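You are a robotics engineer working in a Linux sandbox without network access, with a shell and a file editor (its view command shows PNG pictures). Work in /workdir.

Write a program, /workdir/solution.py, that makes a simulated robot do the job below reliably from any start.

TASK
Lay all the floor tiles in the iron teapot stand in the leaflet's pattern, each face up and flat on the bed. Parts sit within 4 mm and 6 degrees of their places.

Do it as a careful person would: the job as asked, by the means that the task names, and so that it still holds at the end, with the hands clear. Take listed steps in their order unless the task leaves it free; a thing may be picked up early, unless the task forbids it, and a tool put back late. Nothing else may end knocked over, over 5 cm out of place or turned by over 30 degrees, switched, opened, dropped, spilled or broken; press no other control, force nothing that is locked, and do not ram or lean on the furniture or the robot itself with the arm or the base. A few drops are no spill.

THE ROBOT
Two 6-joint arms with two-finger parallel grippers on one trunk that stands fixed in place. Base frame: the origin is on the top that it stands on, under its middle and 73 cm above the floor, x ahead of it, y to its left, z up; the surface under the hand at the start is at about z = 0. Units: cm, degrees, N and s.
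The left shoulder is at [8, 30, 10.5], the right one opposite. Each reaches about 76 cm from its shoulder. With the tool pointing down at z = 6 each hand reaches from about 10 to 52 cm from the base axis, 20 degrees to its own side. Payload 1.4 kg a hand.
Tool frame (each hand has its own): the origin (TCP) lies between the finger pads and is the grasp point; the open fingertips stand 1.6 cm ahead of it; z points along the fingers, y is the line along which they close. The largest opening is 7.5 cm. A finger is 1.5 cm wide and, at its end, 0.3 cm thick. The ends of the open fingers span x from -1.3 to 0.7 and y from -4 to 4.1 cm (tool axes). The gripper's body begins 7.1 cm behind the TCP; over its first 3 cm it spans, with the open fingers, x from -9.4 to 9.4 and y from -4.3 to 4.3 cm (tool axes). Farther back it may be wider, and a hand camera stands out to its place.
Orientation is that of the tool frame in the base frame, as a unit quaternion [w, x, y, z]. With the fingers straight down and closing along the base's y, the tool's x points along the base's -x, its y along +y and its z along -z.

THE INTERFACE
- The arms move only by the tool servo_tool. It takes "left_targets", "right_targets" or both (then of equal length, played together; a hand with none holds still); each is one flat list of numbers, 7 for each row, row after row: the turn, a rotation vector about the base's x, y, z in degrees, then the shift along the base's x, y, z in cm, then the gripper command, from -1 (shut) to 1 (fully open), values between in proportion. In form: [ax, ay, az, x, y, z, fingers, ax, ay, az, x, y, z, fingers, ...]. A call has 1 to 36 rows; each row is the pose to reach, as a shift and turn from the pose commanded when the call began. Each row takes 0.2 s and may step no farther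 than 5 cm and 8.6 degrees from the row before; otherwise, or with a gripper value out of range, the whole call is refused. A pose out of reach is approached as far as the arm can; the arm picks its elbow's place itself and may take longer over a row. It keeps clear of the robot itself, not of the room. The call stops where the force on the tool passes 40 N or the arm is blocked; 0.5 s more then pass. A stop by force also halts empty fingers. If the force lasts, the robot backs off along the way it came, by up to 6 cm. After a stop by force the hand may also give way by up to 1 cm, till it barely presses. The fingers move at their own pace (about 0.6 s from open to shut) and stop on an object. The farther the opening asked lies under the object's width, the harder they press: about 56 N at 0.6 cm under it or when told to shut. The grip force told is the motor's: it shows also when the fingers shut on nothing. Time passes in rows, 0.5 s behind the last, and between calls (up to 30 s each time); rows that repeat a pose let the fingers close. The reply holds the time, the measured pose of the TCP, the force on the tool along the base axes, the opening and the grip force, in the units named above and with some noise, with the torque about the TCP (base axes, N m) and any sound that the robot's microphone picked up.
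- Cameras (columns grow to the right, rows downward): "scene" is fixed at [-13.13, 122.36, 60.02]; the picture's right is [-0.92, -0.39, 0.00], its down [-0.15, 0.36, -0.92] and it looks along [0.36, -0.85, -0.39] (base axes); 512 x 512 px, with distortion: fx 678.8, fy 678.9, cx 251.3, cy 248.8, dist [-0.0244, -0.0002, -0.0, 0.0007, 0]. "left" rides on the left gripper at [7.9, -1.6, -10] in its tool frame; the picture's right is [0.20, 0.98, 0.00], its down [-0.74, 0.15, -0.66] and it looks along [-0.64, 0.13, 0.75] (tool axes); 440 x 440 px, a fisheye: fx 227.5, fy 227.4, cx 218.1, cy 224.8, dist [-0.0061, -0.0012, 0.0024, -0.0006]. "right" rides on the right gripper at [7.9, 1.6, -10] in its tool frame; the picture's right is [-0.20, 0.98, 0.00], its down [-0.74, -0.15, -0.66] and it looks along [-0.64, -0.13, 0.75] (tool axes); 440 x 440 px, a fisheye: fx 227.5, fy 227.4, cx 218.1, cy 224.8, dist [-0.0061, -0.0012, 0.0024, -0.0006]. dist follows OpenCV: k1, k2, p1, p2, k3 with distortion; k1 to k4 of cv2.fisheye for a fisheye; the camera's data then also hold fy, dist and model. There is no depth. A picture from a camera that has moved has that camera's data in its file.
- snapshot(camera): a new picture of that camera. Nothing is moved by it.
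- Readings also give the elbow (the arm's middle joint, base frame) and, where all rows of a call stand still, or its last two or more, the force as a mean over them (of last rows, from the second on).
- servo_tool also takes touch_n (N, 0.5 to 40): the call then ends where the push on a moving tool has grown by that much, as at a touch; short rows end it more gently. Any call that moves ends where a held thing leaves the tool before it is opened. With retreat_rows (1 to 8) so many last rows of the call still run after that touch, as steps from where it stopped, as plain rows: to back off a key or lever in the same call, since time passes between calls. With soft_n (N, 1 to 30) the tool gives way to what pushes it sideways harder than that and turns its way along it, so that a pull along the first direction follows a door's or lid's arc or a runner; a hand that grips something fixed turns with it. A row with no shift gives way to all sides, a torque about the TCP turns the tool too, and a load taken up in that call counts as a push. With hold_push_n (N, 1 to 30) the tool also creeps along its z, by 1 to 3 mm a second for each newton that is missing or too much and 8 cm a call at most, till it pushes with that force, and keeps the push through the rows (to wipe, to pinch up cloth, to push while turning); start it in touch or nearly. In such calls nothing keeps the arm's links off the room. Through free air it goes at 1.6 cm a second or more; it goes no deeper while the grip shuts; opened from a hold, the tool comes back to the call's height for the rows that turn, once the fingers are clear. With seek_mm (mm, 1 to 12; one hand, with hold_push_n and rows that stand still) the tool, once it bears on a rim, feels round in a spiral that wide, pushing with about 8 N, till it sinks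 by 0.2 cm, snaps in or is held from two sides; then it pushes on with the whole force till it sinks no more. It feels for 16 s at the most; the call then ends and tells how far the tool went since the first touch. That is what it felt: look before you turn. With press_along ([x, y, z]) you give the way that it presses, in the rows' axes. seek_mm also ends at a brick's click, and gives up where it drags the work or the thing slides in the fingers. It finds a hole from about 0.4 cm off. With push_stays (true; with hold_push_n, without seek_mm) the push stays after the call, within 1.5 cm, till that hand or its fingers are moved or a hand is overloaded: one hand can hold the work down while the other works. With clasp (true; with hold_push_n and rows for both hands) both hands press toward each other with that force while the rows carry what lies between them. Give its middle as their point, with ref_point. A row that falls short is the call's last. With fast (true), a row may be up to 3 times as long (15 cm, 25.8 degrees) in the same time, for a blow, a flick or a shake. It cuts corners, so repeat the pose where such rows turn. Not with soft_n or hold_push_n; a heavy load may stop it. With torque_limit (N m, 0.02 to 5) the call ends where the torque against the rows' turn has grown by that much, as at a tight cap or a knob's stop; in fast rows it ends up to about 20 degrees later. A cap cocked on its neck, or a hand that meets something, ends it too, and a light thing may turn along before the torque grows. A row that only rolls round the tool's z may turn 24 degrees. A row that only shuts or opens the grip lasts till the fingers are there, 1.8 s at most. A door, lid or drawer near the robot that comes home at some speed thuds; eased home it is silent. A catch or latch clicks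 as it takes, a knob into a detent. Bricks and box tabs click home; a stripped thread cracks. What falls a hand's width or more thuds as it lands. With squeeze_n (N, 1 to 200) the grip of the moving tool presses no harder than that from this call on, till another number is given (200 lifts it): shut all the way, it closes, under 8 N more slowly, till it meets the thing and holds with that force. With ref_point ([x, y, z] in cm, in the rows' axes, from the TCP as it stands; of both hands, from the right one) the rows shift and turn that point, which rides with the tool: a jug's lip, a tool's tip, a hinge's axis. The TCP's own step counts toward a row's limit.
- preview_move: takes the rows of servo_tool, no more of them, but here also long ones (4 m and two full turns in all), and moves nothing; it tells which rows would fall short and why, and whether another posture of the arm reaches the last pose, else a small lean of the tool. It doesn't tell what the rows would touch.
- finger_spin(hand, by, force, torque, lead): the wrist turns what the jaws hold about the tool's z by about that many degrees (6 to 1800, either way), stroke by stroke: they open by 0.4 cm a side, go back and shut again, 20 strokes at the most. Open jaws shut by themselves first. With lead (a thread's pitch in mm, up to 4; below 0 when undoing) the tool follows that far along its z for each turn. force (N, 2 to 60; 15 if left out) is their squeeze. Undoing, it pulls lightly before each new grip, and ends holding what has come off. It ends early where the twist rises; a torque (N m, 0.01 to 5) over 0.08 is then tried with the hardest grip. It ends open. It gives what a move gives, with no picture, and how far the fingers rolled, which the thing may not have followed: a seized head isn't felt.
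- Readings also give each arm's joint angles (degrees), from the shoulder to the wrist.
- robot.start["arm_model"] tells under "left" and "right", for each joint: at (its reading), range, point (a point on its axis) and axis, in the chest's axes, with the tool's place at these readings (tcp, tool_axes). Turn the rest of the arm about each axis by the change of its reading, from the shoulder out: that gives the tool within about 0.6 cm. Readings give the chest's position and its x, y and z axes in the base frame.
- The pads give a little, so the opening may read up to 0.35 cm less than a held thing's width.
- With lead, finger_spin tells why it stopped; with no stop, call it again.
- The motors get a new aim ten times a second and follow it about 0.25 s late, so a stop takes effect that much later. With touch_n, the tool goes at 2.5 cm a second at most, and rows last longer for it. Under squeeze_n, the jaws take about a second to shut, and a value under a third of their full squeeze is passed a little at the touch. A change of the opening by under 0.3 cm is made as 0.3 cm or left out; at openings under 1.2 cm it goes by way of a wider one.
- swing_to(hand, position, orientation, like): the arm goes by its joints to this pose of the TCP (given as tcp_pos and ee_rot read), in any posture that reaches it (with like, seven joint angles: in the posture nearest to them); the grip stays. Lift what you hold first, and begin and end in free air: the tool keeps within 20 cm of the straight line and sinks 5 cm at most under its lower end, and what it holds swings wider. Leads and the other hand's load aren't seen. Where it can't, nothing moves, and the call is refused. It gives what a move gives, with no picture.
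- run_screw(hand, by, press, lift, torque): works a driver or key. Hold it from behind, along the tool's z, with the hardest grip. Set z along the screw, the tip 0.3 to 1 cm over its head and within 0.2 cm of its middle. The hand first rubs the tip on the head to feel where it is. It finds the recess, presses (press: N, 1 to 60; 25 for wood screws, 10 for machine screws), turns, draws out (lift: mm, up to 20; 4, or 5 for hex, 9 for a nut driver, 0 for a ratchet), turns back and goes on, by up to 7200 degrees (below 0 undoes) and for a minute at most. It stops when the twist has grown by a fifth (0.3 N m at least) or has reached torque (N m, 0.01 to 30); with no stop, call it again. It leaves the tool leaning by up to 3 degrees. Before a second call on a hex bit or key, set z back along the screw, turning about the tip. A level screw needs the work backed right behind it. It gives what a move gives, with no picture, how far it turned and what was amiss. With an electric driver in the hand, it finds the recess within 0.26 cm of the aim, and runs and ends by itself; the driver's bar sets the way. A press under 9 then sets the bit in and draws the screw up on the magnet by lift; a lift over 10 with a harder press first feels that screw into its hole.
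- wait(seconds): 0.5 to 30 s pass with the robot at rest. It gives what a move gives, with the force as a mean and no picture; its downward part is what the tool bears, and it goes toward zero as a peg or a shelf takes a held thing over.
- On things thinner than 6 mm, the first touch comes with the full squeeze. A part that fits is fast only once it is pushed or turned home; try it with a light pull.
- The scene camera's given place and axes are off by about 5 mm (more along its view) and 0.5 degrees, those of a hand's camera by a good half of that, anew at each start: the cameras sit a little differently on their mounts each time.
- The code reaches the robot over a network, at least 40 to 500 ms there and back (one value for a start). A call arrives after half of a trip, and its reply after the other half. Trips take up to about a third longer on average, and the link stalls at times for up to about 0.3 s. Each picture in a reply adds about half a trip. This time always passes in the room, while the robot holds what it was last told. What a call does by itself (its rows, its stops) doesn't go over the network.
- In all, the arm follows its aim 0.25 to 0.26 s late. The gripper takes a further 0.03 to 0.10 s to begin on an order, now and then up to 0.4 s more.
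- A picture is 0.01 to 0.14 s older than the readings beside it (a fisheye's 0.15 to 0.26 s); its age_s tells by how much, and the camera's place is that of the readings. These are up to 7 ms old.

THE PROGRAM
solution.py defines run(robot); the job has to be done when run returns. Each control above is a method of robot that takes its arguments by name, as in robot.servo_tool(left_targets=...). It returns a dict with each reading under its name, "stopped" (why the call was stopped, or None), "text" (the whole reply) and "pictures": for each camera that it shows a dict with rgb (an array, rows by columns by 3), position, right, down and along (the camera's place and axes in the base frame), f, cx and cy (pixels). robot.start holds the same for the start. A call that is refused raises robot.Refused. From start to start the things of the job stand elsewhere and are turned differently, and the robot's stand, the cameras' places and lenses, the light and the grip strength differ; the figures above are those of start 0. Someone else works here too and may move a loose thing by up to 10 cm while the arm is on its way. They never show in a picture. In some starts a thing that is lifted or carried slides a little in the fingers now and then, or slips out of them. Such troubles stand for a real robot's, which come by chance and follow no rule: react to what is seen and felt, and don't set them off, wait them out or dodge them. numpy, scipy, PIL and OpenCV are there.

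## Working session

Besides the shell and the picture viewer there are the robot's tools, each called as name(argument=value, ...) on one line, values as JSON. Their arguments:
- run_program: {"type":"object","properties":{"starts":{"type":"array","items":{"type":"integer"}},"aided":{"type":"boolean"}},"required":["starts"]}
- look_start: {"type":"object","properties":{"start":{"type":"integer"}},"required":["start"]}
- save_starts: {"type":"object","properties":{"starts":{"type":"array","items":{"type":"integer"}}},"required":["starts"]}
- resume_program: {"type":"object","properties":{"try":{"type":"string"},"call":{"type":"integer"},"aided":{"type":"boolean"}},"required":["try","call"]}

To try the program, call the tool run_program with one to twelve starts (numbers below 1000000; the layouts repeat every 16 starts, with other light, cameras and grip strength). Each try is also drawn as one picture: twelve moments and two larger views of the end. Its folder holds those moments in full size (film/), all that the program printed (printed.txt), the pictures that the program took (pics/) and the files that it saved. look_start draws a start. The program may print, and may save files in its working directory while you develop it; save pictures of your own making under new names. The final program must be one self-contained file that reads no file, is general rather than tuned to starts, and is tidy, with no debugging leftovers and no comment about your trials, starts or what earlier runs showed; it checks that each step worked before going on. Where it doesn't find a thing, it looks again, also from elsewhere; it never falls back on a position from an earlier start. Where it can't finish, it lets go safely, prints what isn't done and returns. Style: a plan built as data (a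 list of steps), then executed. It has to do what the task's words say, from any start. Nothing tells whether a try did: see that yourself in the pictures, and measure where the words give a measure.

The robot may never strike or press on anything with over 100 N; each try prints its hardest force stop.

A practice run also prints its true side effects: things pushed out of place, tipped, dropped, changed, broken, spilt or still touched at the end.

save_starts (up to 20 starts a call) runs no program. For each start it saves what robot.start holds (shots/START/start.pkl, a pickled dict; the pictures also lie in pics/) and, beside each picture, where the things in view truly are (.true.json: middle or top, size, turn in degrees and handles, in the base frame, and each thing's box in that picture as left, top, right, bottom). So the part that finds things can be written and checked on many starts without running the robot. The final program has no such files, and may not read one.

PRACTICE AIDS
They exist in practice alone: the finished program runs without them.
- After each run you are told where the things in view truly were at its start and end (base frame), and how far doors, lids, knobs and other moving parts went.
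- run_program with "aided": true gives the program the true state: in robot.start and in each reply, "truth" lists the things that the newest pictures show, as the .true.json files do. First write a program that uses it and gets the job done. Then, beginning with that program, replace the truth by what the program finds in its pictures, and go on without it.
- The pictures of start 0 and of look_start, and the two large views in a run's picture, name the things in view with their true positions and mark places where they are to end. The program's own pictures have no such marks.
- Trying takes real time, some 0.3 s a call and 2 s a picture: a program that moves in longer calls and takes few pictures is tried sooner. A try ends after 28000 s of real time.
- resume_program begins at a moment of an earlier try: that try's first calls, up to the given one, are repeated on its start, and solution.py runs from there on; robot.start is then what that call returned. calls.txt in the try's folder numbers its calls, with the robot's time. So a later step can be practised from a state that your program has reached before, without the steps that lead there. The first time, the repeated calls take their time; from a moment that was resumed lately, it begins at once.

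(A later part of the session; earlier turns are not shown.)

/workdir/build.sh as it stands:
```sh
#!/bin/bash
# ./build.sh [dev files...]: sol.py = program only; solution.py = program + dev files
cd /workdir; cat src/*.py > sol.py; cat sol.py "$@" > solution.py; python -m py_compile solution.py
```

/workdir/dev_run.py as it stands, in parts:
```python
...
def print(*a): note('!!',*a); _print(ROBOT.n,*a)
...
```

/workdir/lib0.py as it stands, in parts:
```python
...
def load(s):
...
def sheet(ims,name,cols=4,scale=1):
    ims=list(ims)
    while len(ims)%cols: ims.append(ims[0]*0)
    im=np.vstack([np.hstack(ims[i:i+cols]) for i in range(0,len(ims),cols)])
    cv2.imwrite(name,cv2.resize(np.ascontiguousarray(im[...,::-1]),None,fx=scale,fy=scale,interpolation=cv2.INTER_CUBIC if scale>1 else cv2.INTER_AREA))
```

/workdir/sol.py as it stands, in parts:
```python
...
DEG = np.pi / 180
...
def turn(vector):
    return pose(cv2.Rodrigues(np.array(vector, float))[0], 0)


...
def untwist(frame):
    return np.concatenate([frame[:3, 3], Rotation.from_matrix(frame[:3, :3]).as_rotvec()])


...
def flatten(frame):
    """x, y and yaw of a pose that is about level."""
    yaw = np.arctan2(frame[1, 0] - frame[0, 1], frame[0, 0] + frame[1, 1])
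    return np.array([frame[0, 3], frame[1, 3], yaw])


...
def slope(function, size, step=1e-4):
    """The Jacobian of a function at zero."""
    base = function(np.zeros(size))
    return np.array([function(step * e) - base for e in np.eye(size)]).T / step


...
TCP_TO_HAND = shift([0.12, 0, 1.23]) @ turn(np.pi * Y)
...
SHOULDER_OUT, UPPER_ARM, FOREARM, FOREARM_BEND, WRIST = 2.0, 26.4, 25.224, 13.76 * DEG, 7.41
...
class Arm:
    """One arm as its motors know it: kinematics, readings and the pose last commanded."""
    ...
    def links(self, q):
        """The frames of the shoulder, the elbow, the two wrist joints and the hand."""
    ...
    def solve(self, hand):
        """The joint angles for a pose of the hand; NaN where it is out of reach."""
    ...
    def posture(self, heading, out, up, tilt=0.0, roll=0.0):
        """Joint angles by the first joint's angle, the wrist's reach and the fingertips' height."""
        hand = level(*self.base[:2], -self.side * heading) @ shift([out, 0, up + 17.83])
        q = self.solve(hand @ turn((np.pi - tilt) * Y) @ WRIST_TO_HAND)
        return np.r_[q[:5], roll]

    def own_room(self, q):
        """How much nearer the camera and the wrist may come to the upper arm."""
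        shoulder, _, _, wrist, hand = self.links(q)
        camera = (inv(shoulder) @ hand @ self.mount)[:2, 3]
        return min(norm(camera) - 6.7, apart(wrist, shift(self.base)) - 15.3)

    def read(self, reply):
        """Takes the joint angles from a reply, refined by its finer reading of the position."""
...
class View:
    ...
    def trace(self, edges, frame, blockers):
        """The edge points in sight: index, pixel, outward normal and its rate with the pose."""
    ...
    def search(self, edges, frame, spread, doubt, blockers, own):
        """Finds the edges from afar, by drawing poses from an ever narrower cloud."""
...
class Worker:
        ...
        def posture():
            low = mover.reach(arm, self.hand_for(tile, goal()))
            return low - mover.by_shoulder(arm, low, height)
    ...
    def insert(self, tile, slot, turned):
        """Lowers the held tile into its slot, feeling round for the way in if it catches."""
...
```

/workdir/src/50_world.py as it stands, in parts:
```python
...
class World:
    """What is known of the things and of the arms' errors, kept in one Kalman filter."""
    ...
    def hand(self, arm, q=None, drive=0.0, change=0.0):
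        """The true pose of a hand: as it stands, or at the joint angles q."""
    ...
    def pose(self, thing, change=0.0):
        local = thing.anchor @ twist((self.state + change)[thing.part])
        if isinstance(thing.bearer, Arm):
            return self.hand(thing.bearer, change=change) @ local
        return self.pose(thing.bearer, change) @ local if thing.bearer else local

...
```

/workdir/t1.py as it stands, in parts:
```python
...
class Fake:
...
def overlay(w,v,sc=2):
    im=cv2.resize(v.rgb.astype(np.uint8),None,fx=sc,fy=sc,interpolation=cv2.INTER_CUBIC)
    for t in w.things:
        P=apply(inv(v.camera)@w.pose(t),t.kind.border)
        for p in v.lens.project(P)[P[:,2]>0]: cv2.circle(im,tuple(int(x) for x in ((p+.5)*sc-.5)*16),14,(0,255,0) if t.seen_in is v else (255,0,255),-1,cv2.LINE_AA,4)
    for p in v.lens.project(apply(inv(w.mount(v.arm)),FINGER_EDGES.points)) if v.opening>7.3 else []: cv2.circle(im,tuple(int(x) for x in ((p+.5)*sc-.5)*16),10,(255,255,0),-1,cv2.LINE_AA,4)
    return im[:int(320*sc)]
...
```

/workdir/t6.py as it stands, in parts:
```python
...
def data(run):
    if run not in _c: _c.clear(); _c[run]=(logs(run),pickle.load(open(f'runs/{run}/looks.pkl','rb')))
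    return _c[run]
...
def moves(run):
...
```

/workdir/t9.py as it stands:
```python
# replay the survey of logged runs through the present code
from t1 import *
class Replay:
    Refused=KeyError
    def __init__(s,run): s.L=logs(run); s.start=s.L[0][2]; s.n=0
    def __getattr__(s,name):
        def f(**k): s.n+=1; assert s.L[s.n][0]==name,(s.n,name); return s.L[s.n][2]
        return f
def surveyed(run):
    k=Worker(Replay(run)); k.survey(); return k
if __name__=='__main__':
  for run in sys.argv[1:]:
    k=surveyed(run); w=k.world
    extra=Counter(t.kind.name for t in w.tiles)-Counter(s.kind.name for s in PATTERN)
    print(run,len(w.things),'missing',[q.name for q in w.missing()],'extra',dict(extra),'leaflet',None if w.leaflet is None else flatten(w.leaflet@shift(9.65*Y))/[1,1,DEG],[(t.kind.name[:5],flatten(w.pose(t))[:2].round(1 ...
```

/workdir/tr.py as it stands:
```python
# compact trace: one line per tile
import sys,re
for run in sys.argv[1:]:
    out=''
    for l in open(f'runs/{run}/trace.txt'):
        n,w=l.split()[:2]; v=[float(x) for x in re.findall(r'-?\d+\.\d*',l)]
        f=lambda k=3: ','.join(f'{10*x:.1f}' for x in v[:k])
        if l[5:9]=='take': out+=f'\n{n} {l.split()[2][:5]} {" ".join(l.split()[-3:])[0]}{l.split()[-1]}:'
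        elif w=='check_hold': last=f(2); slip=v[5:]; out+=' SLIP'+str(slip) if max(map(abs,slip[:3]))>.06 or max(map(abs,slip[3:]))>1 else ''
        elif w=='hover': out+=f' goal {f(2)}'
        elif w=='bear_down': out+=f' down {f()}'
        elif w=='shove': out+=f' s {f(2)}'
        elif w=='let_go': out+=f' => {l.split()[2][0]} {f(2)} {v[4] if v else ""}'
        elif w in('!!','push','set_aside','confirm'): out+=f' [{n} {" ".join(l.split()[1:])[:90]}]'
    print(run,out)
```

```bash
cd /workdir && cat > /tmp/a.py <<'E'
import sys; sys.path.insert(0,'/workdir')
from t6 import *
run='013_start15'; M=moves(run)
T={int(l.split()[0]):l for l in open(f'runs/{run}/trace.txt') if 'bear_down' in l or 'shove' in l}
for n in list(range(122,134))+list(range(372,382))+list(range(432,440))+list(range(663,672)):
    if n in M:
        a,c,q,rep=M[n]
        F=lambda d: a.hand(q+d)@inv(TCP_TO_HAND)
        J=slope(lambda d: np.r_[F(d)[:3,3]/100,untwist(F(d)@inv(F(0)))[3:]],6)
        print(n,a.name[0],len(list(data(run)[0][n][1].values())[0])//7,q[1:4]/DEG,'lag',((c-q)/DEG)[:5],'tau',(J.T@np.r_[rep[a.name+'_wrist_force'],rep[a.name+'_wrist_torque']])[:4],T.get(n,'')[18:37],T.get(n,' lag').split('lag')[1][:20])
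E
python /tmp/a.py
```

```text
122 l 4 [31.49 81.59 62.99] lag [ 0.16 -2.14  0.77 -1.01  0.56] tau [-0.12  0.02 -1.8  -1.77]  
123 l 30 [29.81 82.6  62.1 ] lag [ 0.07 -0.46 -0.24 -0.11  0.15] tau [ 0.04  0.42  0.17 -0.09]  
124 l 30 [29.8  82.71 62.01] lag [ 0.07 -0.67 -0.33 -0.09  0.13] tau [-0.    0.47  0.27 -0.05]  
125 l 30 [29.81 82.81 61.91] lag [ 0.08 -0.89 -0.51  0.02  0.05] tau [-0.14  0.58 -0.23 -0.58]  
126 l 30 [29.51 82.6  62.1 ] lag [ 0.04 -0.82 -0.47 -0.09  0.07] tau [ 0.09  0.36 -0.32 -0.57]  
128 l 3 [29.51 82.6  62.1 ] lag [ 0.04 -0.83 -0.51 -0.17  0.05] tau [0.23 0.84 0.62 0.09]  
129 l 30 [29.39 82.62 62.02] lag [ 0.01 -0.71 -0.53 -0.1   0.06] tau [-0.08  0.36 -0.34 -0.55]  
131 l 5 [31.1  82.49 62.19] lag [-0.11  0.77 -0.29 -0.27 -0.13] tau [0.3  0.73 1.51 1.01]  
132 l 1 [31.16 82.47 62.2 ] lag [-0.05  0.79 -0.27 -0.28 -0.12] tau [0.25 0.29 0.93 0.73] '[-0.06  0.07  0.83  [-0.06  1.62  0.14 
133 l 5 [31.09 82.48 62.18] lag [ 0.18  0.3  -0.44 -0.22  0.14] tau [-0.23  0.29  0.65  0.47] .17  0.13  0.87  0.  [ 0.17  1.11 -0.01 
373 l 3 [44.71 57.5  79.69] lag [ 0.16  0.6  -0.24  0.15  0.16] tau [-0.11 -0.8  -0.89 -0.46]  
374 l 30 [45.27 57.71 79.62] lag [ 0.09  0.04 -0.44  0.23 -0.11] tau [0.08 0.95 1.34 0.87]  
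375 l 30 [45.42 57.82 79.61] lag [ 0.08 -0.14 -0.64  0.35 -0.02] tau [-0.25  0.35  0.22  0.02]  
376 l 30 [45.4  57.6  79.91] lag [-0.01 -0.25 -0.61  0.18  0.02] tau [-0.43  0.12 -0.35 -0.48]  
377 l 30 [45.34 57.81 79.68] lag [-0.05 -0.32 -0.82  0.3  -0.06] tau [ 0.16 -0.1  -0.3  -0.25]  
379 l 5 [45.9  57.63 79.84] lag [-0.03  1.37 -0.54  0.11 -0.12] tau [0.66 0.5  1.23 1.06]  
380 l 1 [46.09 57.58 79.89] lag [-0.08  1.12 -0.49  0.06 -0.14] tau [0.5  1.01 2.16 1.78]  
381 l 1 [46.07 57.6  79.82] lag [-0.1   1.31 -0.51  0.12 -0.13] tau [0.47 0.76 1.51 1.24] '[ 0.06  0.07  1.22  [-0.06  1.69  0.16 
432 l 3 [44.7  57.9  79.39] lag [ 0.04 -0.2  -0.33  0.21  0.04] tau [-0.23 -0.76 -1.46 -1.16]  
433 l 30 [44.72 58.21 79.19] lag [ 0.01 -0.22 -0.64  0.41 -0.05] tau [-0.01  0.36 -0.11 -0.37]  
435 l 5 [45.22 58.1  79.29] lag [-0.01  1.54 -0.44  0.28 -0.15] tau [-0.17 -0.2   0.23  0.41]  
436 l 1 [45.25 58.01 79.38] lag [-0.03  1.31 -0.36  0.19 -0.14] tau [0.36 0.14 0.95 1.01] '[-0.02 -0.03  1.68  [-0.04  1.65  0.14 
437 l 5 [45.24 58.05 80.03] lag [-0.    0.75 -0.58  0.58 -0.05] tau [-0.16  0.52  1.04  0.84] .14  0.25  1.67  0.  [-0.01  1.06 -0.04 
438 l 1 [45.27 58.04 80.1 ] lag [-0.    1.32 -0.54  0.51 -0.05] tau [0.54 0.19 1.16 1.2 ] '[ 0.17  0.27  1.65  [-0.01  1.65 -0.03 
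439 l 5 [45.29 58.   79.8 ] lag [-0.25  0.71 -0.49 -0.32 -0.05] tau [ 0.23 -0.33 -0.03  0.2 ] .19  0.08  1.64  0.  [-0.27  1.02  0.04 
663 r 30 [39.32 67.63 72.62] lag [ 0.1  -0.55 -0.32  0.14  0.18] tau [-0.21  0.97  1.33  0.73]  
664 r 30 [39.22 67.9  72.39] lag [ 0.   -0.74 -0.43  0.15  0.07] tau [0.15 1.   1.01 0.4 ]  
665 r 30 [38.81 67.41 72.41] lag [-0.02 -0.54  0.01  0.08 -0.  ] tau [ 0.05  0.06 -0.2  -0.26]  
667 r 3 [38.86 67.37 72.49] lag [-0.01 -0.42  0.24 -0.03 -0.07] tau [-0.08  0.44  0.51  0.22]  
668 r 30 [38.81 67.71 72.3 ] lag [-0.   -0.38 -0.11  0.16  0.13] tau [ 0.41 -0.28 -0.71 -0.55]  
670 r 5 [39.52 67.7  72.38] lag [-0.06  1.34 -0.03  0.06  0.15] tau [ 0.04 -0.18  0.31  0.46]  
671 r 1 [39.52 67.7  72.38] lag [-0.06  1.23 -0.03  0.06  0.15] tau [-0.32 -0.07  0.33  0.41] '[ 0.28 -0.07  1.56  [-0.06  1.68  0.01 
```

```bash
cd /workdir && cat > a10.py <<'E'
from t6 import *
def loads(q):
    u,f,t=np.sin(np.cumsum(q[1:4])-[0,FOREARM_BEND,0]); return np.array([0,u+.8*f+.2*t,f+.3*t,t,0,0])
def rows(run):
    L=data(run)[0]; r=Fake(L[0][2]); arms=[Arm(r,'left',1),Arm(r,'right',-1)]; out=[]
    for n,(name,kw,rep,_) in enumerate(L):
        for a in arms:
            k=a.name+'_targets'
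            if k in kw and 'stopped' in rep:
                t=a.aim@inv(TCP_TO_HAND); q0=a.joints; a.read(rep); R=np.reshape(kw[k],(-1,7))
                H=[pose(turn(row[:3]*DEG)[:3,:3]@t[:3,:3],t[:3,3]+row[3:6])@TCP_TO_HAND for row in R]
                out.append((n,a,np.array([a.solve(h) for h in [a.aim]+H]),q0,a.joints,rep)); a.aim=H[-1]
                if rep['stopped'] or 'out of reach' in rep['text']: return out
    return out
if __name__=='__main__':
  for run in sys.argv[1:]:
    O=rows(run)
    for name in ('left','right'):
      for j in (0,1,2,3,4):
        D=[]
        for n,a,C,q0,q,rep in O:
            if a.name!=name or len(C)==31 or np.isnan(C).any(): continue
            d=np.diff(C[:,j]); d=d[abs(d)>1e-5]
            if len(d)<2 or abs(q-q0)[j]<1.5*DEG or a.hand(q)[2,3]<3.2: continue
            s=np.sign(d[-1])
            if (np.sign(d[-4:])!=s).any() or abs(d[-4:].sum())<1.5*DEG: continue
            D.append((s,loads(q)[max(j,1) if j<3 else 1],(C[-1]-q)[j]/DEG))
        D=np.array(D)
        if len(D)<8: continue
        e=np.percentile(D[:,1],[0,33,66,100])
        print(run,name,j+1,' | '.join(f'{lo:.1f}-{hi:.1f}: '+' '.join((lambda x:f'{np.median(x):+.2f}±{x.std():.2f}' if len(x) else '-')(D[(D[:,0]==s)&(D[:,1]>=lo)&(D[:,1]<=hi),2]) for s in (1,-1)) for lo,hi in zip(e,e[1:])))
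E
python a10.py 013_start15 011_start0
```

```text
013_start15 left 1 0.4-0.4: +0.25±0.29 -0.22±0.32 | 0.4-1.0: +0.15±0.16 -0.05±0.21 | 1.0-1.6: +0.20±0.19 -0.09±0.07
013_start15 left 2 0.4-0.8: +0.61±0.10 -0.66±0.23 | 0.8-1.2: +0.79±0.20 -1.18±0.24 | 1.2-1.6: +1.28±0.22 -1.57±0.19
013_start15 left 3 0.9-1.0: +0.64±0.17 -0.96±0.22 | 1.0-1.0: +0.67±0.12 -1.06±0.27 | 1.0-1.1: +0.50±0.29 -1.17±0.38
013_start15 left 4 0.4-0.8: +0.59±0.14 -0.61±0.41 | 0.8-1.2: +0.59±0.13 -0.69±0.13 | 1.2-1.6: +0.66±0.21 -0.42±0.18
013_start15 right 1 0.4-0.4: - -0.36±0.27 | 0.4-0.9: +0.59±0.37 -0.69±0.04 | 0.9-1.4: +0.05±0.18 -0.34±0.11
013_start15 right 2 0.4-0.5: - -0.25±0.18 | 0.5-1.2: +0.74±0.11 -1.05±0.32 | 1.2-1.5: +0.94±0.16 -1.54±0.00
013_start15 right 3 1.0-1.0: +0.34±0.00 -0.86±0.23 | 1.0-1.0: +0.59±0.17 -1.02±0.23 | 1.0-1.1: +0.49±0.11 -0.91±0.27
013_start15 right 4 0.4-0.7: +0.47±0.19 -0.91±0.00 | 0.7-1.2: +0.59±0.19 -0.47±0.07 | 1.2-1.5: +0.85±0.25 -0.48±0.26
011_start0 left 1 0.4-0.4: +0.74±0.05 -0.41±0.21 | 0.4-1.1: +0.34±0.17 -0.29±0.14 | 1.1-1.5: +0.16±0.15 -0.16±0.14
011_start0 left 2 0.4-0.9: +0.76±0.30 -0.37±0.31 | 0.9-1.1: +1.01±0.21 -1.18±0.15 | 1.1-1.5: +0.97±0.16 -1.53±0.28
011_start0 left 3 1.0-1.0: +0.66±0.16 -0.97±0.22 | 1.0-1.0: +0.68±0.18 -0.96±0.09 | 1.0-1.1: +0.60±0.10 -0.76±0.35
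011_start0 left 4 0.4-0.8: +0.39±0.06 -0.65±0.10 | 0.8-1.1: +0.55±0.14 -0.43±0.11 | 1.1-1.5: +0.33±0.24 -0.44±0.17
011_start0 right 1 0.4-0.4: +0.35±1.50 -0.39±0.08 | 0.4-0.8: +0.31±0.06 -0.51±0.13 | 0.8-1.6: +0.25±0.08 -0.06±0.20
011_start0 right 2 0.4-0.5: - -0.52±3.68 | 0.5-1.2: +0.82±0.16 -1.19±0.24 | 1.2-1.6: +1.20±0.22 -1.33±0.00
011_start0 right 3 1.0-1.0: +0.60±0.08 -0.88±0.15 | 1.0-1.0: +0.67±2.07 -1.05±0.16 | 1.0-1.1: +0.74±0.09 -1.09±0.27
011_start0 right 4 0.3-0.7: +0.46±1.89 -0.81±0.16 | 0.7-1.2: +0.43±0.12 -0.45±0.07 | 1.2-1.6: +0.62±0.22 -0.41±0.13
```

```bash
cd /workdir
cat > /tmp/a.py <<'E'
import sys; sys.path.insert(0,'/workdir')
from t9 import *
_s=World.study; ims=[]
def study(w,v):
    _s(w,v); st=w.stand
    print(len(ims),v.arm.name[0],len(w.things),sum(t.seen_in is v for t in w.things),st and (flatten(w.pose(st))/[1,1,DEG]),st and st.seen_in is v,w.state[w.parts[v.arm][12:18]]/DEG); ims.append(overlay(w,v,1))
World.study=study
k=surveyed(sys.argv[1]); sheet(ims[:20],'v/a.png',5,.7)
for a in k.world.arms: print(k.world.state[k.world.parts[a]][:12]/([1,1,1,DEG,DEG,DEG]*2))
E
python /tmp/a.py 013_start11 | awk 'NR<=22||NR>39'; python /tmp/a.py 012_start11 | awk 'NR==10||NR==20||NR>39';  python /tmp/a.py 013_start11 >/dev/null
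```

```text
0 l 0 0 None None [0. 0. 0. 0. 0. 0.]
1 l 4 4 None None [ 0.08  0.95  1.42  2.76  0.42 -0.81]
2 l 5 4 None None [ 0.33  0.8   1.69  1.01 -4.12  5.48]
3 l 6 4 None None [ 0.32  0.78  1.7   1.01 -4.12  5.5 ]
4 l 6 3 None None [ 0.28  0.99  2.5  -0.19 -5.02  0.09]
5 l 7 3 [ 27.19 -14.57  89.53] True [ 0.34  0.93  2.51 -0.19 -5.    0.1 ]
6 l 8 2 [ 27.2  -14.57  89.54] False [ 0.34  0.94  2.51 -0.19 -5.    0.1 ]
7 l 7 0 [ 27.2  -14.57  89.54] False [ 0.34  0.94  2.51 -0.19 -5.    0.1 ]
8 l 7 1 [ 27.2  -14.56  89.54] False [ 0.34  0.93  2.51 -0.19 -4.99  0.11]
9 l 9 5 [ 27.21 -14.57  89.56] False [ 0.31  0.93  2.44 -0.13 -4.99  0.08]
10 r 11 3 [ 27.21 -14.57  89.56] False [0.01 0.16 0.29 0.23 0.81 0.06]
11 r 13 6 [ 32.91 -15.54  89.93] True [ 0.06 -0.11  0.15  0.81  2.5  -0.92]
12 r 18 14 [ 32.26 -14.84  91.99] True [ 1.88 -0.01  0.09  0.81  2.56 -0.74]
13 r 17 7 [ 32.32 -14.75  92.16] True [ 2.33  0.35  0.07  0.73  2.68 -0.32]
14 r 18 11 [ 32.36 -14.8   92.07] True [ 2.45  0.38  0.24  0.57  2.74 -0.12]
15 r 18 10 [ 32.39 -14.84  91.95] True [ 2.39  0.36  0.24  0.6   2.74 -0.15]
16 r 18 6 [ 32.39 -14.85  91.94] True [ 2.35  0.32  0.27  0.58  2.73 -0.2 ]
17 r 18 4 [ 32.39 -14.85  91.94] False [ 2.35  0.32  0.27  0.58  2.74 -0.21]
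18 r 16 4 [ 32.37 -14.84  91.85] False [ 2.36  0.27  0.45  0.41  2.78 -0.14]
19 r 17 5 [ 32.36 -14.83  91.83] True [ 2.35  0.24  0.46  0.42  2.78 -0.15]
20 l 1 0 [ 32.36 -14.83  91.83] False [-0.76  1.08  1.74 -0.54 -3.41  0.85]
21 l 4 3 [ 32.36 -14.83  91.82] False [-0.81  1.28  1.64 -0.49 -3.44  0.86]
39 r 16 4 [ 32.51 -15.07  91.15] True [ 1.8   0.03  0.41  0.66  2.78 -0.1 ]
[ 0.24  0.3  -0.16 -0.12 -0.43 -0.31  0.09  0.01 -0.08 -1.58  0.78  0.01]
[-0.22 -0.27 -0.57 -0.3   0.18 -0.23 -0.13  0.02 -0.21  0.13 -0.74  0.02]
9 l 19 10 None None [ 0.42  0.39  0.35 -1.81 -1.4  -0.47]
19 r 17 5 [ 33.11 -15.92  89.3 ] True [-0.02 -0.07  0.59  0.47  2.79 -0.17]
39 r 16 4 [ 33.17 -15.98  89.13] True [-0.12 -0.04  0.52  0.56  2.79 -0.13]
[ 0.13  0.32 -0.15 -0.05 -0.01 -0.36 -0.01 -0.01  0.09  0.07 -1.21 -0.01]
[-0.21 -0.27 -0.57 -0.29  0.13 -0.22  0.    0.02 -0.17  0.14 -0.8  -0.  ]
```

View /workdir/v/a.png

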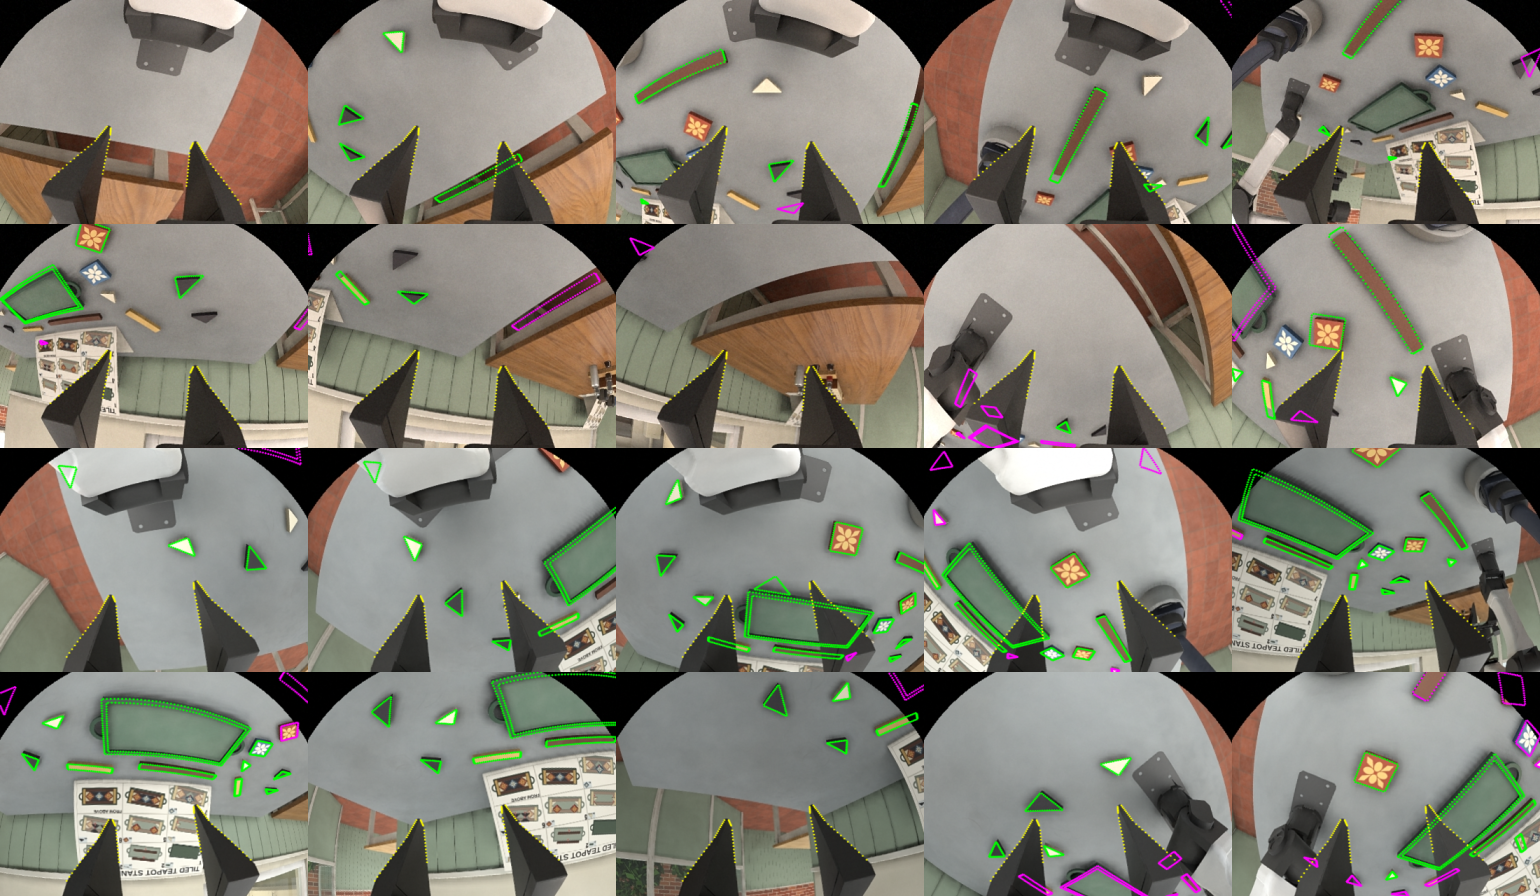

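```bash
cd /workdir && tail -n 14 runs/013_start8/trace.txt | cut -c1-100 | head -7; cat > /tmp/a.py <<'E'
import sys; sys.path.insert(0,'/workdir')
from a10 import *
O=rows('013_start8'); n,a,C,q0,q,rep=O[-1]
def rep_(q,tag):
    L=a.links(q); c=(inv(L[0])@L[-1]@a.mount)[:3,3]; print(tag,a.name,q/DEG,L[-1][:3,3],'cam',(L[-1]@a.mount)[:3,3]-a.base,c,round(a.own_room(q),1))
print(n,len(C))
for i in (1,10,16,18,19,20,21,22,len(C)-1): rep_(C[min(i,len(C)-1)],i)
rep_(q,'end'); print(rep['text'][:600])
E
python /tmp/a.py
```

```text
 123 take long border [  9.   -44.53   5.46] right 0 0
 125 !! lay the long border at (0, 4.7): the right arm stopped: it fell short
 125 confirm long border [  47.99   37.23 -177.41]
 128 take long border [  9.   -44.53   5.46] right 0 0
 130 !! lay the long border at (0, 4.7): the right arm stopped: it fell short
 130 take long border [  9.   -44.53   5.46] right 0 0
 131 !! lay the long border at (0, 4.7): the right arm stopped: it fell short
125 24
1 right [-59.89 -16.07 119.15  77.01  90.05   0.06] [ 13.69 -43.29  10.93] cam [ 5.45 -5.81 11.59] [8.74 1.8  9.55] 2.2
10 right [-61.61  16.16  98.39  65.5   90.09 -34.86] [ 18.15 -57.98   5.89] cam [  6.18 -22.95   6.56] [18.47 -5.48 12.18] 12.6
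16 right [-63.17   4.   113.39  64.29  90.3  -67.4 ] [ 13.87 -55.02   5.73] cam [  0.35 -24.06   6.55] [ 19.13 -10.55   7.9 ] 12.8
18 right [-63.14  -7.47 125.04  65.64  90.48 -67.37] [ 11.14 -49.72   5.58] cam [ -2.22 -19.02   6.52] [ 14.7  -10.57   4.65] 7.3
19 right [-63.12 -13.4  130.12  67.26  90.57 -67.35] [  9.8  -47.11   5.5 ] cam [ -3.47 -16.54   6.51] [ 12.39 -10.58   3.74] 4.6
20 right [-63.09 -20.68 135.49  70.1   90.67 -67.32] [  8.22 -44.06   5.41] cam [ -4.95 -13.65   6.49] [  9.71 -10.59   3.27] 1.5
21 right [-63.08 -23.14 137.09  71.26  90.71 -67.31] [  7.71 -43.07   5.38] cam [ -5.42 -12.71   6.48] [  8.87 -10.59   3.26] 0.5
22 right [-63.08 -23.14 137.09  71.26  90.71 -67.31] [  7.71 -43.07   5.38] cam [ -5.42 -12.71   6.48] [  8.87 -10.59   3.26] 0.5
23 right [-63.08 -23.14 137.09  71.26  90.71 -67.31] [  7.71 -43.07   5.38] cam [ -5.42 -12.71   6.48] [  8.87 -10.59   3.26] 0.5
end right [-62.71 -18.58 133.44  68.8   89.9  -66.4 ] [  9.19 -45.15   5.58] cam [ -4.21 -14.5    6.5 ] [ 10.56 -10.39   3.31] 2.6
t: 293.8
left_tcp_pos: [12.62, 40.85, 13.65]
left_ee_rot: [0.004, -0.502, 0.865, -0.008]
left_wrist_force: [2.1, -0.3, 1.4]
left_wrist_torque: [-0.02, -0.1, 0.02]
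left_gripper_width: 7.51
left_grasp_force: 0.1
left_joint angles: [-60.0, -22.2, 0.0, 119.8, 82.5, 89.0, 0.2]
left_elbow: [2.01, 23.11, 34.89]
right_tcp_pos: [9.34, -45.21, 6.79]
right_ee_rot: [-0.013, -0.032, 0.999, 0.029]
right_wrist_force: [1.8, -1.0, 1.4]
right_wrist_torque: [-0.03, -0.07, -0.05]
right_gripper_width: 7.51
right_grasp_force: 0.0
right_joint angles: [-62.7, -18.6, 0.0, 133.4, 68.8, 89.9, -66.4]
right_elbow: [3.11, 
```

```bash
cd /workdir && cat > dev_exp3.py <<'E'
import pickle,re
def run(robot):
    out=[]
    for a in (Arm(robot,'right',-1),Arm(robot,'left',1)):
        def preview(hands,grip):
            start=a.aim@inv(TCP_TO_HAND); rows=[]
            for h in hands:
                t=h@inv(TCP_TO_HAND); rows+=[*untwist(t@inv(start))[3:]/DEG,*(t-start)[:3,3],grip]
            try: return robot.preview_move(**{a.name+'_targets':[float(x) for x in rows]})['text']
            except robot.Refused as e: return 'REFUSED '+str(e)
        cases=[(h,z,t,g) for h,z,t,g in [(0,5.2,0,1),(-62,5.2,0,1),(70,5.2,0,1),(0,5.2,0,-.5),(0,1,0,1),(0,10,0,1),(0,5.2,-12,1),(0,5.2,12,1)]]
        for h,z,t,g in cases[:8 if a.side<0 else 2]:
            for roll in range(-110,111,22):
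                R=np.arange(25,11,-.5); Q=[a.posture(h*DEG,r,z,t*DEG,roll*DEG) for r in R]
                out.append((a.name,h,z,t,g,roll,R,Q,preview([a.hand(q) for q in Q],g)))
    pickle.dump(out,open('prev.pkl','wb'))
E
./build.sh dev_exp3.py
```

```text
(no output)
```

run_program(starts=[8], aided=true)

```text
start 8: the program ran to its end; ended at 7 s after 110 calls; force stops 0; side effects: none; picture: runs/014_start8/film.png
truly, at the start (base frame, cm): iron teapot stand middle [32.5, -35.0, 1.1], turned -90.0 degrees; long border tile middle [44.2, -38.4, 0.6], turned -86.0 degrees; long border tile middle [6.6, -44.7, 0.6], turned 4.0 degrees; short border tile middle [34.3, -12.8, 0.6], turned -34.0 degrees; short border tile middle [36.6, -73.7, 0.6], turned 149.0 degrees; small triangle tile middle [20.7, -15.2, 0.6], turned -113.0 degrees; small triangle tile middle [35.8, 0.6, 0.6], turned 51.0 degrees; small triangle tile middle [43.4, -56.3, 0.6], turned -153.0 degrees; small triangle tile middle [19.9, -51.4, 0.6], turned -172.0 degrees; large triangle tile middle [51.5, -2.3, 0.6], turned -98.0 degrees; large triangle tile middle [26.7, -2.1, 0.6], turned 156.0 degrees; large triangle tile middle [23.3, -63.0, 0.6], turned 49.0 degrees; large triangle tile middle [8.8, -68.9, 0.6], turned -138.0 degrees; flower tile middle [18.8, -28.0, 0.6], turned -64.0 degrees; flower tile middle [18.3, -37.3, 0.6], turned -146.0 degrees; flower tile middle [22.8, 9.8, 0.6], turned -90.0 degrees
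truly, at the end (base frame, cm): iron teapot stand middle [32.5, -35.0, 1.1], turned -90.0 degrees; long border tile middle [44.2, -38.4, 0.6], turned -86.0 degrees; long border tile middle [6.6, -44.7, 0.6], turned 4.0 degrees; short border tile middle [34.3, -12.8, 0.6], turned -34.0 degrees; short border tile middle [36.6, -73.7, 0.6], turned 149.0 degrees; small triangle tile middle [20.7, -15.2, 0.6], turned -113.0 degrees; small triangle tile middle [35.8, 0.6, 0.6], turned 51.0 degrees; small triangle tile middle [43.4, -56.3, 0.6], turned -153.0 degrees; small triangle tile middle [19.9, -51.4, 0.6], turned -172.0 degrees; large triangle tile middle [51.5, -2.3, 0.6], turned -98.0 degrees; large triangle tile middle [26.7, -2.1, 0.6], turned 156.0 degrees; large triangle tile middle [23.3, -63.0, 0.6], turned 49.0 degrees; large triangle tile middle [8.8, -68.9, 0.6], turned -138.0 degrees; flower tile middle [18.8, -28.0, 0.6], turned -64.0 degrees; flower tile middle [18.3, -37.3, 0.6], turned -146.0 degrees; flower tile middle [22.8, 9.8, 0.6], turned -90.0 degrees
```

```bash
cd /workdir && cat > /tmp/a.py <<'E'
import pickle,re,glob
O=pickle.load(open(glob.glob('/workdir/runs/014*/prev.pkl')[0],'rb')); print(O[3][-1][:500]); last=None
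for n,h,z,t,g,roll,R,Q,txt in O:
    m=re.search(r'rows? (\d+)',txt)
    if (n,h,z,t,g)!=last: last=(n,h,z,t,g); print('\n',last,end=' ')
    print(R[int(m.group(1))-1] if m else '-',end=' ')
E
python /tmp/a.py
```

```text
right hand would fall short: row 23, 24, 25, 26, 27, 28 (row 23: the arm would meet the robot's body; short by 0.5 cm and 0.0 degrees; no clear posture reaches the last pose from here)

 ('right', 0, 5.2, 0, 1) 13.0 12.0 13.0 14.0 17.0 18.0 12.0 14.0 13.5 12.0 13.0 
 ('right', -62, 5.2, 0, 1) 13.0 14.0 15.5 15.5 17.0 18.0 16.0 14.5 13.5 12.0 13.0 
 ('right', 70, 5.2, 0, 1) 25.0 12.0 14.0 16.0 17.0 18.0 14.0 16.5 16.5 14.5 13.0 
 ('right', 0, 5.2, 0, -0.5) 13.0 12.0 13.0 14.0 17.0 18.0 12.0 14.0 13.5 12.0 13.0 
 ('right', 0, 1, 0, 1) 13.5 12.5 13.5 14.0 19.0 20.0 12.0 14.0 13.5 12.5 13.0 
 ('right', 0, 10, 0, 1) - - 11.5 13.0 12.5 13.0 12.0 13.0 11.5 - - 
 ('right', 0, 5.2, -12, 1) 14.5 14.5 15.0 16.0 16.0 17.5 15.0 16.0 15.0 14.0 14.5 
 ('right', 0, 5.2, 12, 1) - - 11.5 12.0 17.0 17.5 - 11.5 11.5 - - 
 ('left', 0, 5.2, 0, 1) 13.0 12.5 13.0 14.0 17.0 18.0 12.0 14.0 13.5 12.0 13.0 
 ('left', -62, 5.2, 0, 1) 13.0 14.0 15.5 15.5 17.0 18.0 16.0 14.5 13.5 12.0 13.0 
```

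```bash
cd /workdir && cat > /tmp/a.py <<'E'
import sys; sys.path.insert(0,'/workdir')
from t6 import *
import re,glob
O=pickle.load(open(glob.glob('/workdir/runs/014*/prev.pkl')[0],'rb')); a=Arm(Fake(load(8)[0]),'right',-1)
for n,h,z,t,g,roll,R,Q,txt in O:
    m=re.search(r'rows? (\d+)',txt)
    if m and n=='right' and g==1 and (h or (abs(roll) in (0,22,44,110) and (z,t) in((5.2,0),(1,0)))) :
        i=int(m.group(1))-1; q=Q[i]; L=a.links(q); c=(L[-1]@a.mount)[:3,3]; cs=(inv(L[0])@L[-1]@a.mount)[:3,3]
        print(h,z,roll,R[i],'cam',(c-a.base).round(1),'in sh',cs.round(1),'own',round(a.own_room(q),1),re.search(r'\(row \d+: (.{24})',txt).group(1)[8:])
E
python /tmp/a.py
```

```text
0 5.2 -110 13.0 cam [ 15.5 -12.    5.9] in sh [ 14.5 -12.   -2.3] own -2.3 would meet the r
0 5.2 -44 14.0 cam [ 4.  -7.1  5.9] in sh [ 4.7 -7.1  4.1] own -1.3 would meet the r
0 5.2 -22 17.0 cam [ 5.1 -2.9  5.9] in sh [ 5.  -2.9  4.3] own -0.9 would meet the r
0 5.2 0 18.0 cam [5.9 1.8 5.9] in sh [5.6 1.8 4.3] own -0.8 would meet the r
0 5.2 22 12.0 cam [1.4 6.2 5.9] in sh [2.9 6.2 5.1] own -3.3 would meet the r
0 5.2 44 14.0 cam [6.5 9.7 5.9] in sh [6.8 9.7 2.9] own -1.3 would meet the r
0 5.2 110 13.0 cam [18.8 10.8  5.9] in sh [17.4 10.8 -4. ] own -2.3 would meet the r
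-62 5.2 -110 13.0 cam [ -3.3 -19.3   5.9] in sh [ 14.5 -12.   -2.3] own -2.3 would meet the r
-62 5.2 -88 14.0 cam [ -5.1 -16.1   5.9] in sh [ 11.4 -12.1   0.3] own -1.3 would meet the r
-62 5.2 -66 15.5 cam [ -5.  -12.7   5.9] in sh [  8.8 -10.4   2.3] own 0.2 would meet the r
-62 5.2 -44 15.5 cam [-3.7 -8.2  5.9] in sh [ 5.7 -7.1  3.8] own 0.2 would meet the r
-62 5.2 -22 17.0 cam [-0.2 -5.8  5.9] in sh [ 5.  -2.9  4.3] own -0.9 would meet the r
-62 5.2 0 18.0 cam [ 4.3 -4.3  5.9] in sh [5.6 1.8 4.3] own -0.8 would meet the r
-62 5.2 22 16.0 cam [ 8.  -1.9  5.9] in sh [5.5 6.2 3.9] own 0.7 would meet the r
-62 5.2 44 14.5 cam [11.9 -1.6  5.9] in sh [7.2 9.7 2.8] own -0.8 would meet the r
-62 5.2 66 13.5 cam [15.2 -3.5  5.9] in sh [10.  11.8  0.8] own -1.8 would meet the r
-62 5.2 88 12.0 cam [17.  -6.1  5.9] in sh [12.7 12.2 -1.7] own -3.3 would meet the r
-62 5.2 110 13.0 cam [ 18.4 -11.6   5.9] in sh [17.4 10.8 -4. ] own -2.3 would meet the r
70 5.2 -110 25.0 cam [20.7 21.7  5.9] in sh [ 25.7 -12.    4.5] own 9.7 at its end (1 is
70 5.2 -88 12.0 cam [14.7  5.1  5.9] in sh [  9.7 -12.1   0.3] own -3.3 would meet the r
70 5.2 -66 14.0 cam [12.3  3.4  5.9] in sh [  7.6 -10.4   2.4] own -1.3 would meet the r
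70 5.2 -44 16.0 cam [8.8 3.2 5.9] in sh [ 6.1 -7.1  3.7] own 0.7 would meet the r
70 5.2 -22 17.0 cam [4.4 3.8 5.9] in sh [ 5.  -2.9  4.3] own -0.9 would meet the r
70 5.2 0 18.0 cam [0.3 6.1 5.9] in sh [5.6 1.8 4.3] own -0.8 would meet the r
70 5.2 22 14.0 cam [-4.7  5.3  5.9] in sh [4.1 6.2 4.4] own -1.3 would meet the r
70 5.2 44 16.5 cam [-6.  11.8  5.9] in sh [8.7 9.7 2.6] own 1.2 would meet the r
70 5.2 66 16.5 cam [-6.6 16.4  5.9] in sh [12.6 11.8  1. ] own 1.2 would meet the r
70 5.2 88 14.5 cam [-6.  19.1  5.9] in sh [15.  12.2 -1.4] own -0.8 would meet the r
70 5.2 110 13.0 cam [-3.7 21.4  5.9] in sh [17.4 10.8 -4. ] own -2.3 would meet the r
0 1 -110 13.5 cam [ 16.  -12.    1.7] in sh [ 13.1 -12.   -5.2] own -1.8 would meet the r
0 1 -44 14.0 cam [ 4.  -7.1  1.7] in sh [ 2.6 -7.1  0.6] own -1.3 would meet the r
0 1 -22 19.0 cam [ 7.1 -2.9  1.7] in sh [ 5.3 -2.9  0.4] own -0.6 would meet the r
0 1 0 20.0 cam [7.9 1.8 1.7] in sh [6.1 1.8 0.5] own -0.4 would meet the r
0 1 22 12.0 cam [1.4 6.2 1.7] in sh [0.4 6.2 1.7] own -3.3 would meet the r
0 1 44 14.0 cam [6.5 9.7 1.7] in sh [ 4.8  9.7 -0.6] own -1.3 would meet the r
0 1 110 13.0 cam [18.8 10.8  1.7] in sh [15.4 10.8 -7. ] own -2.3 would meet the r
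```

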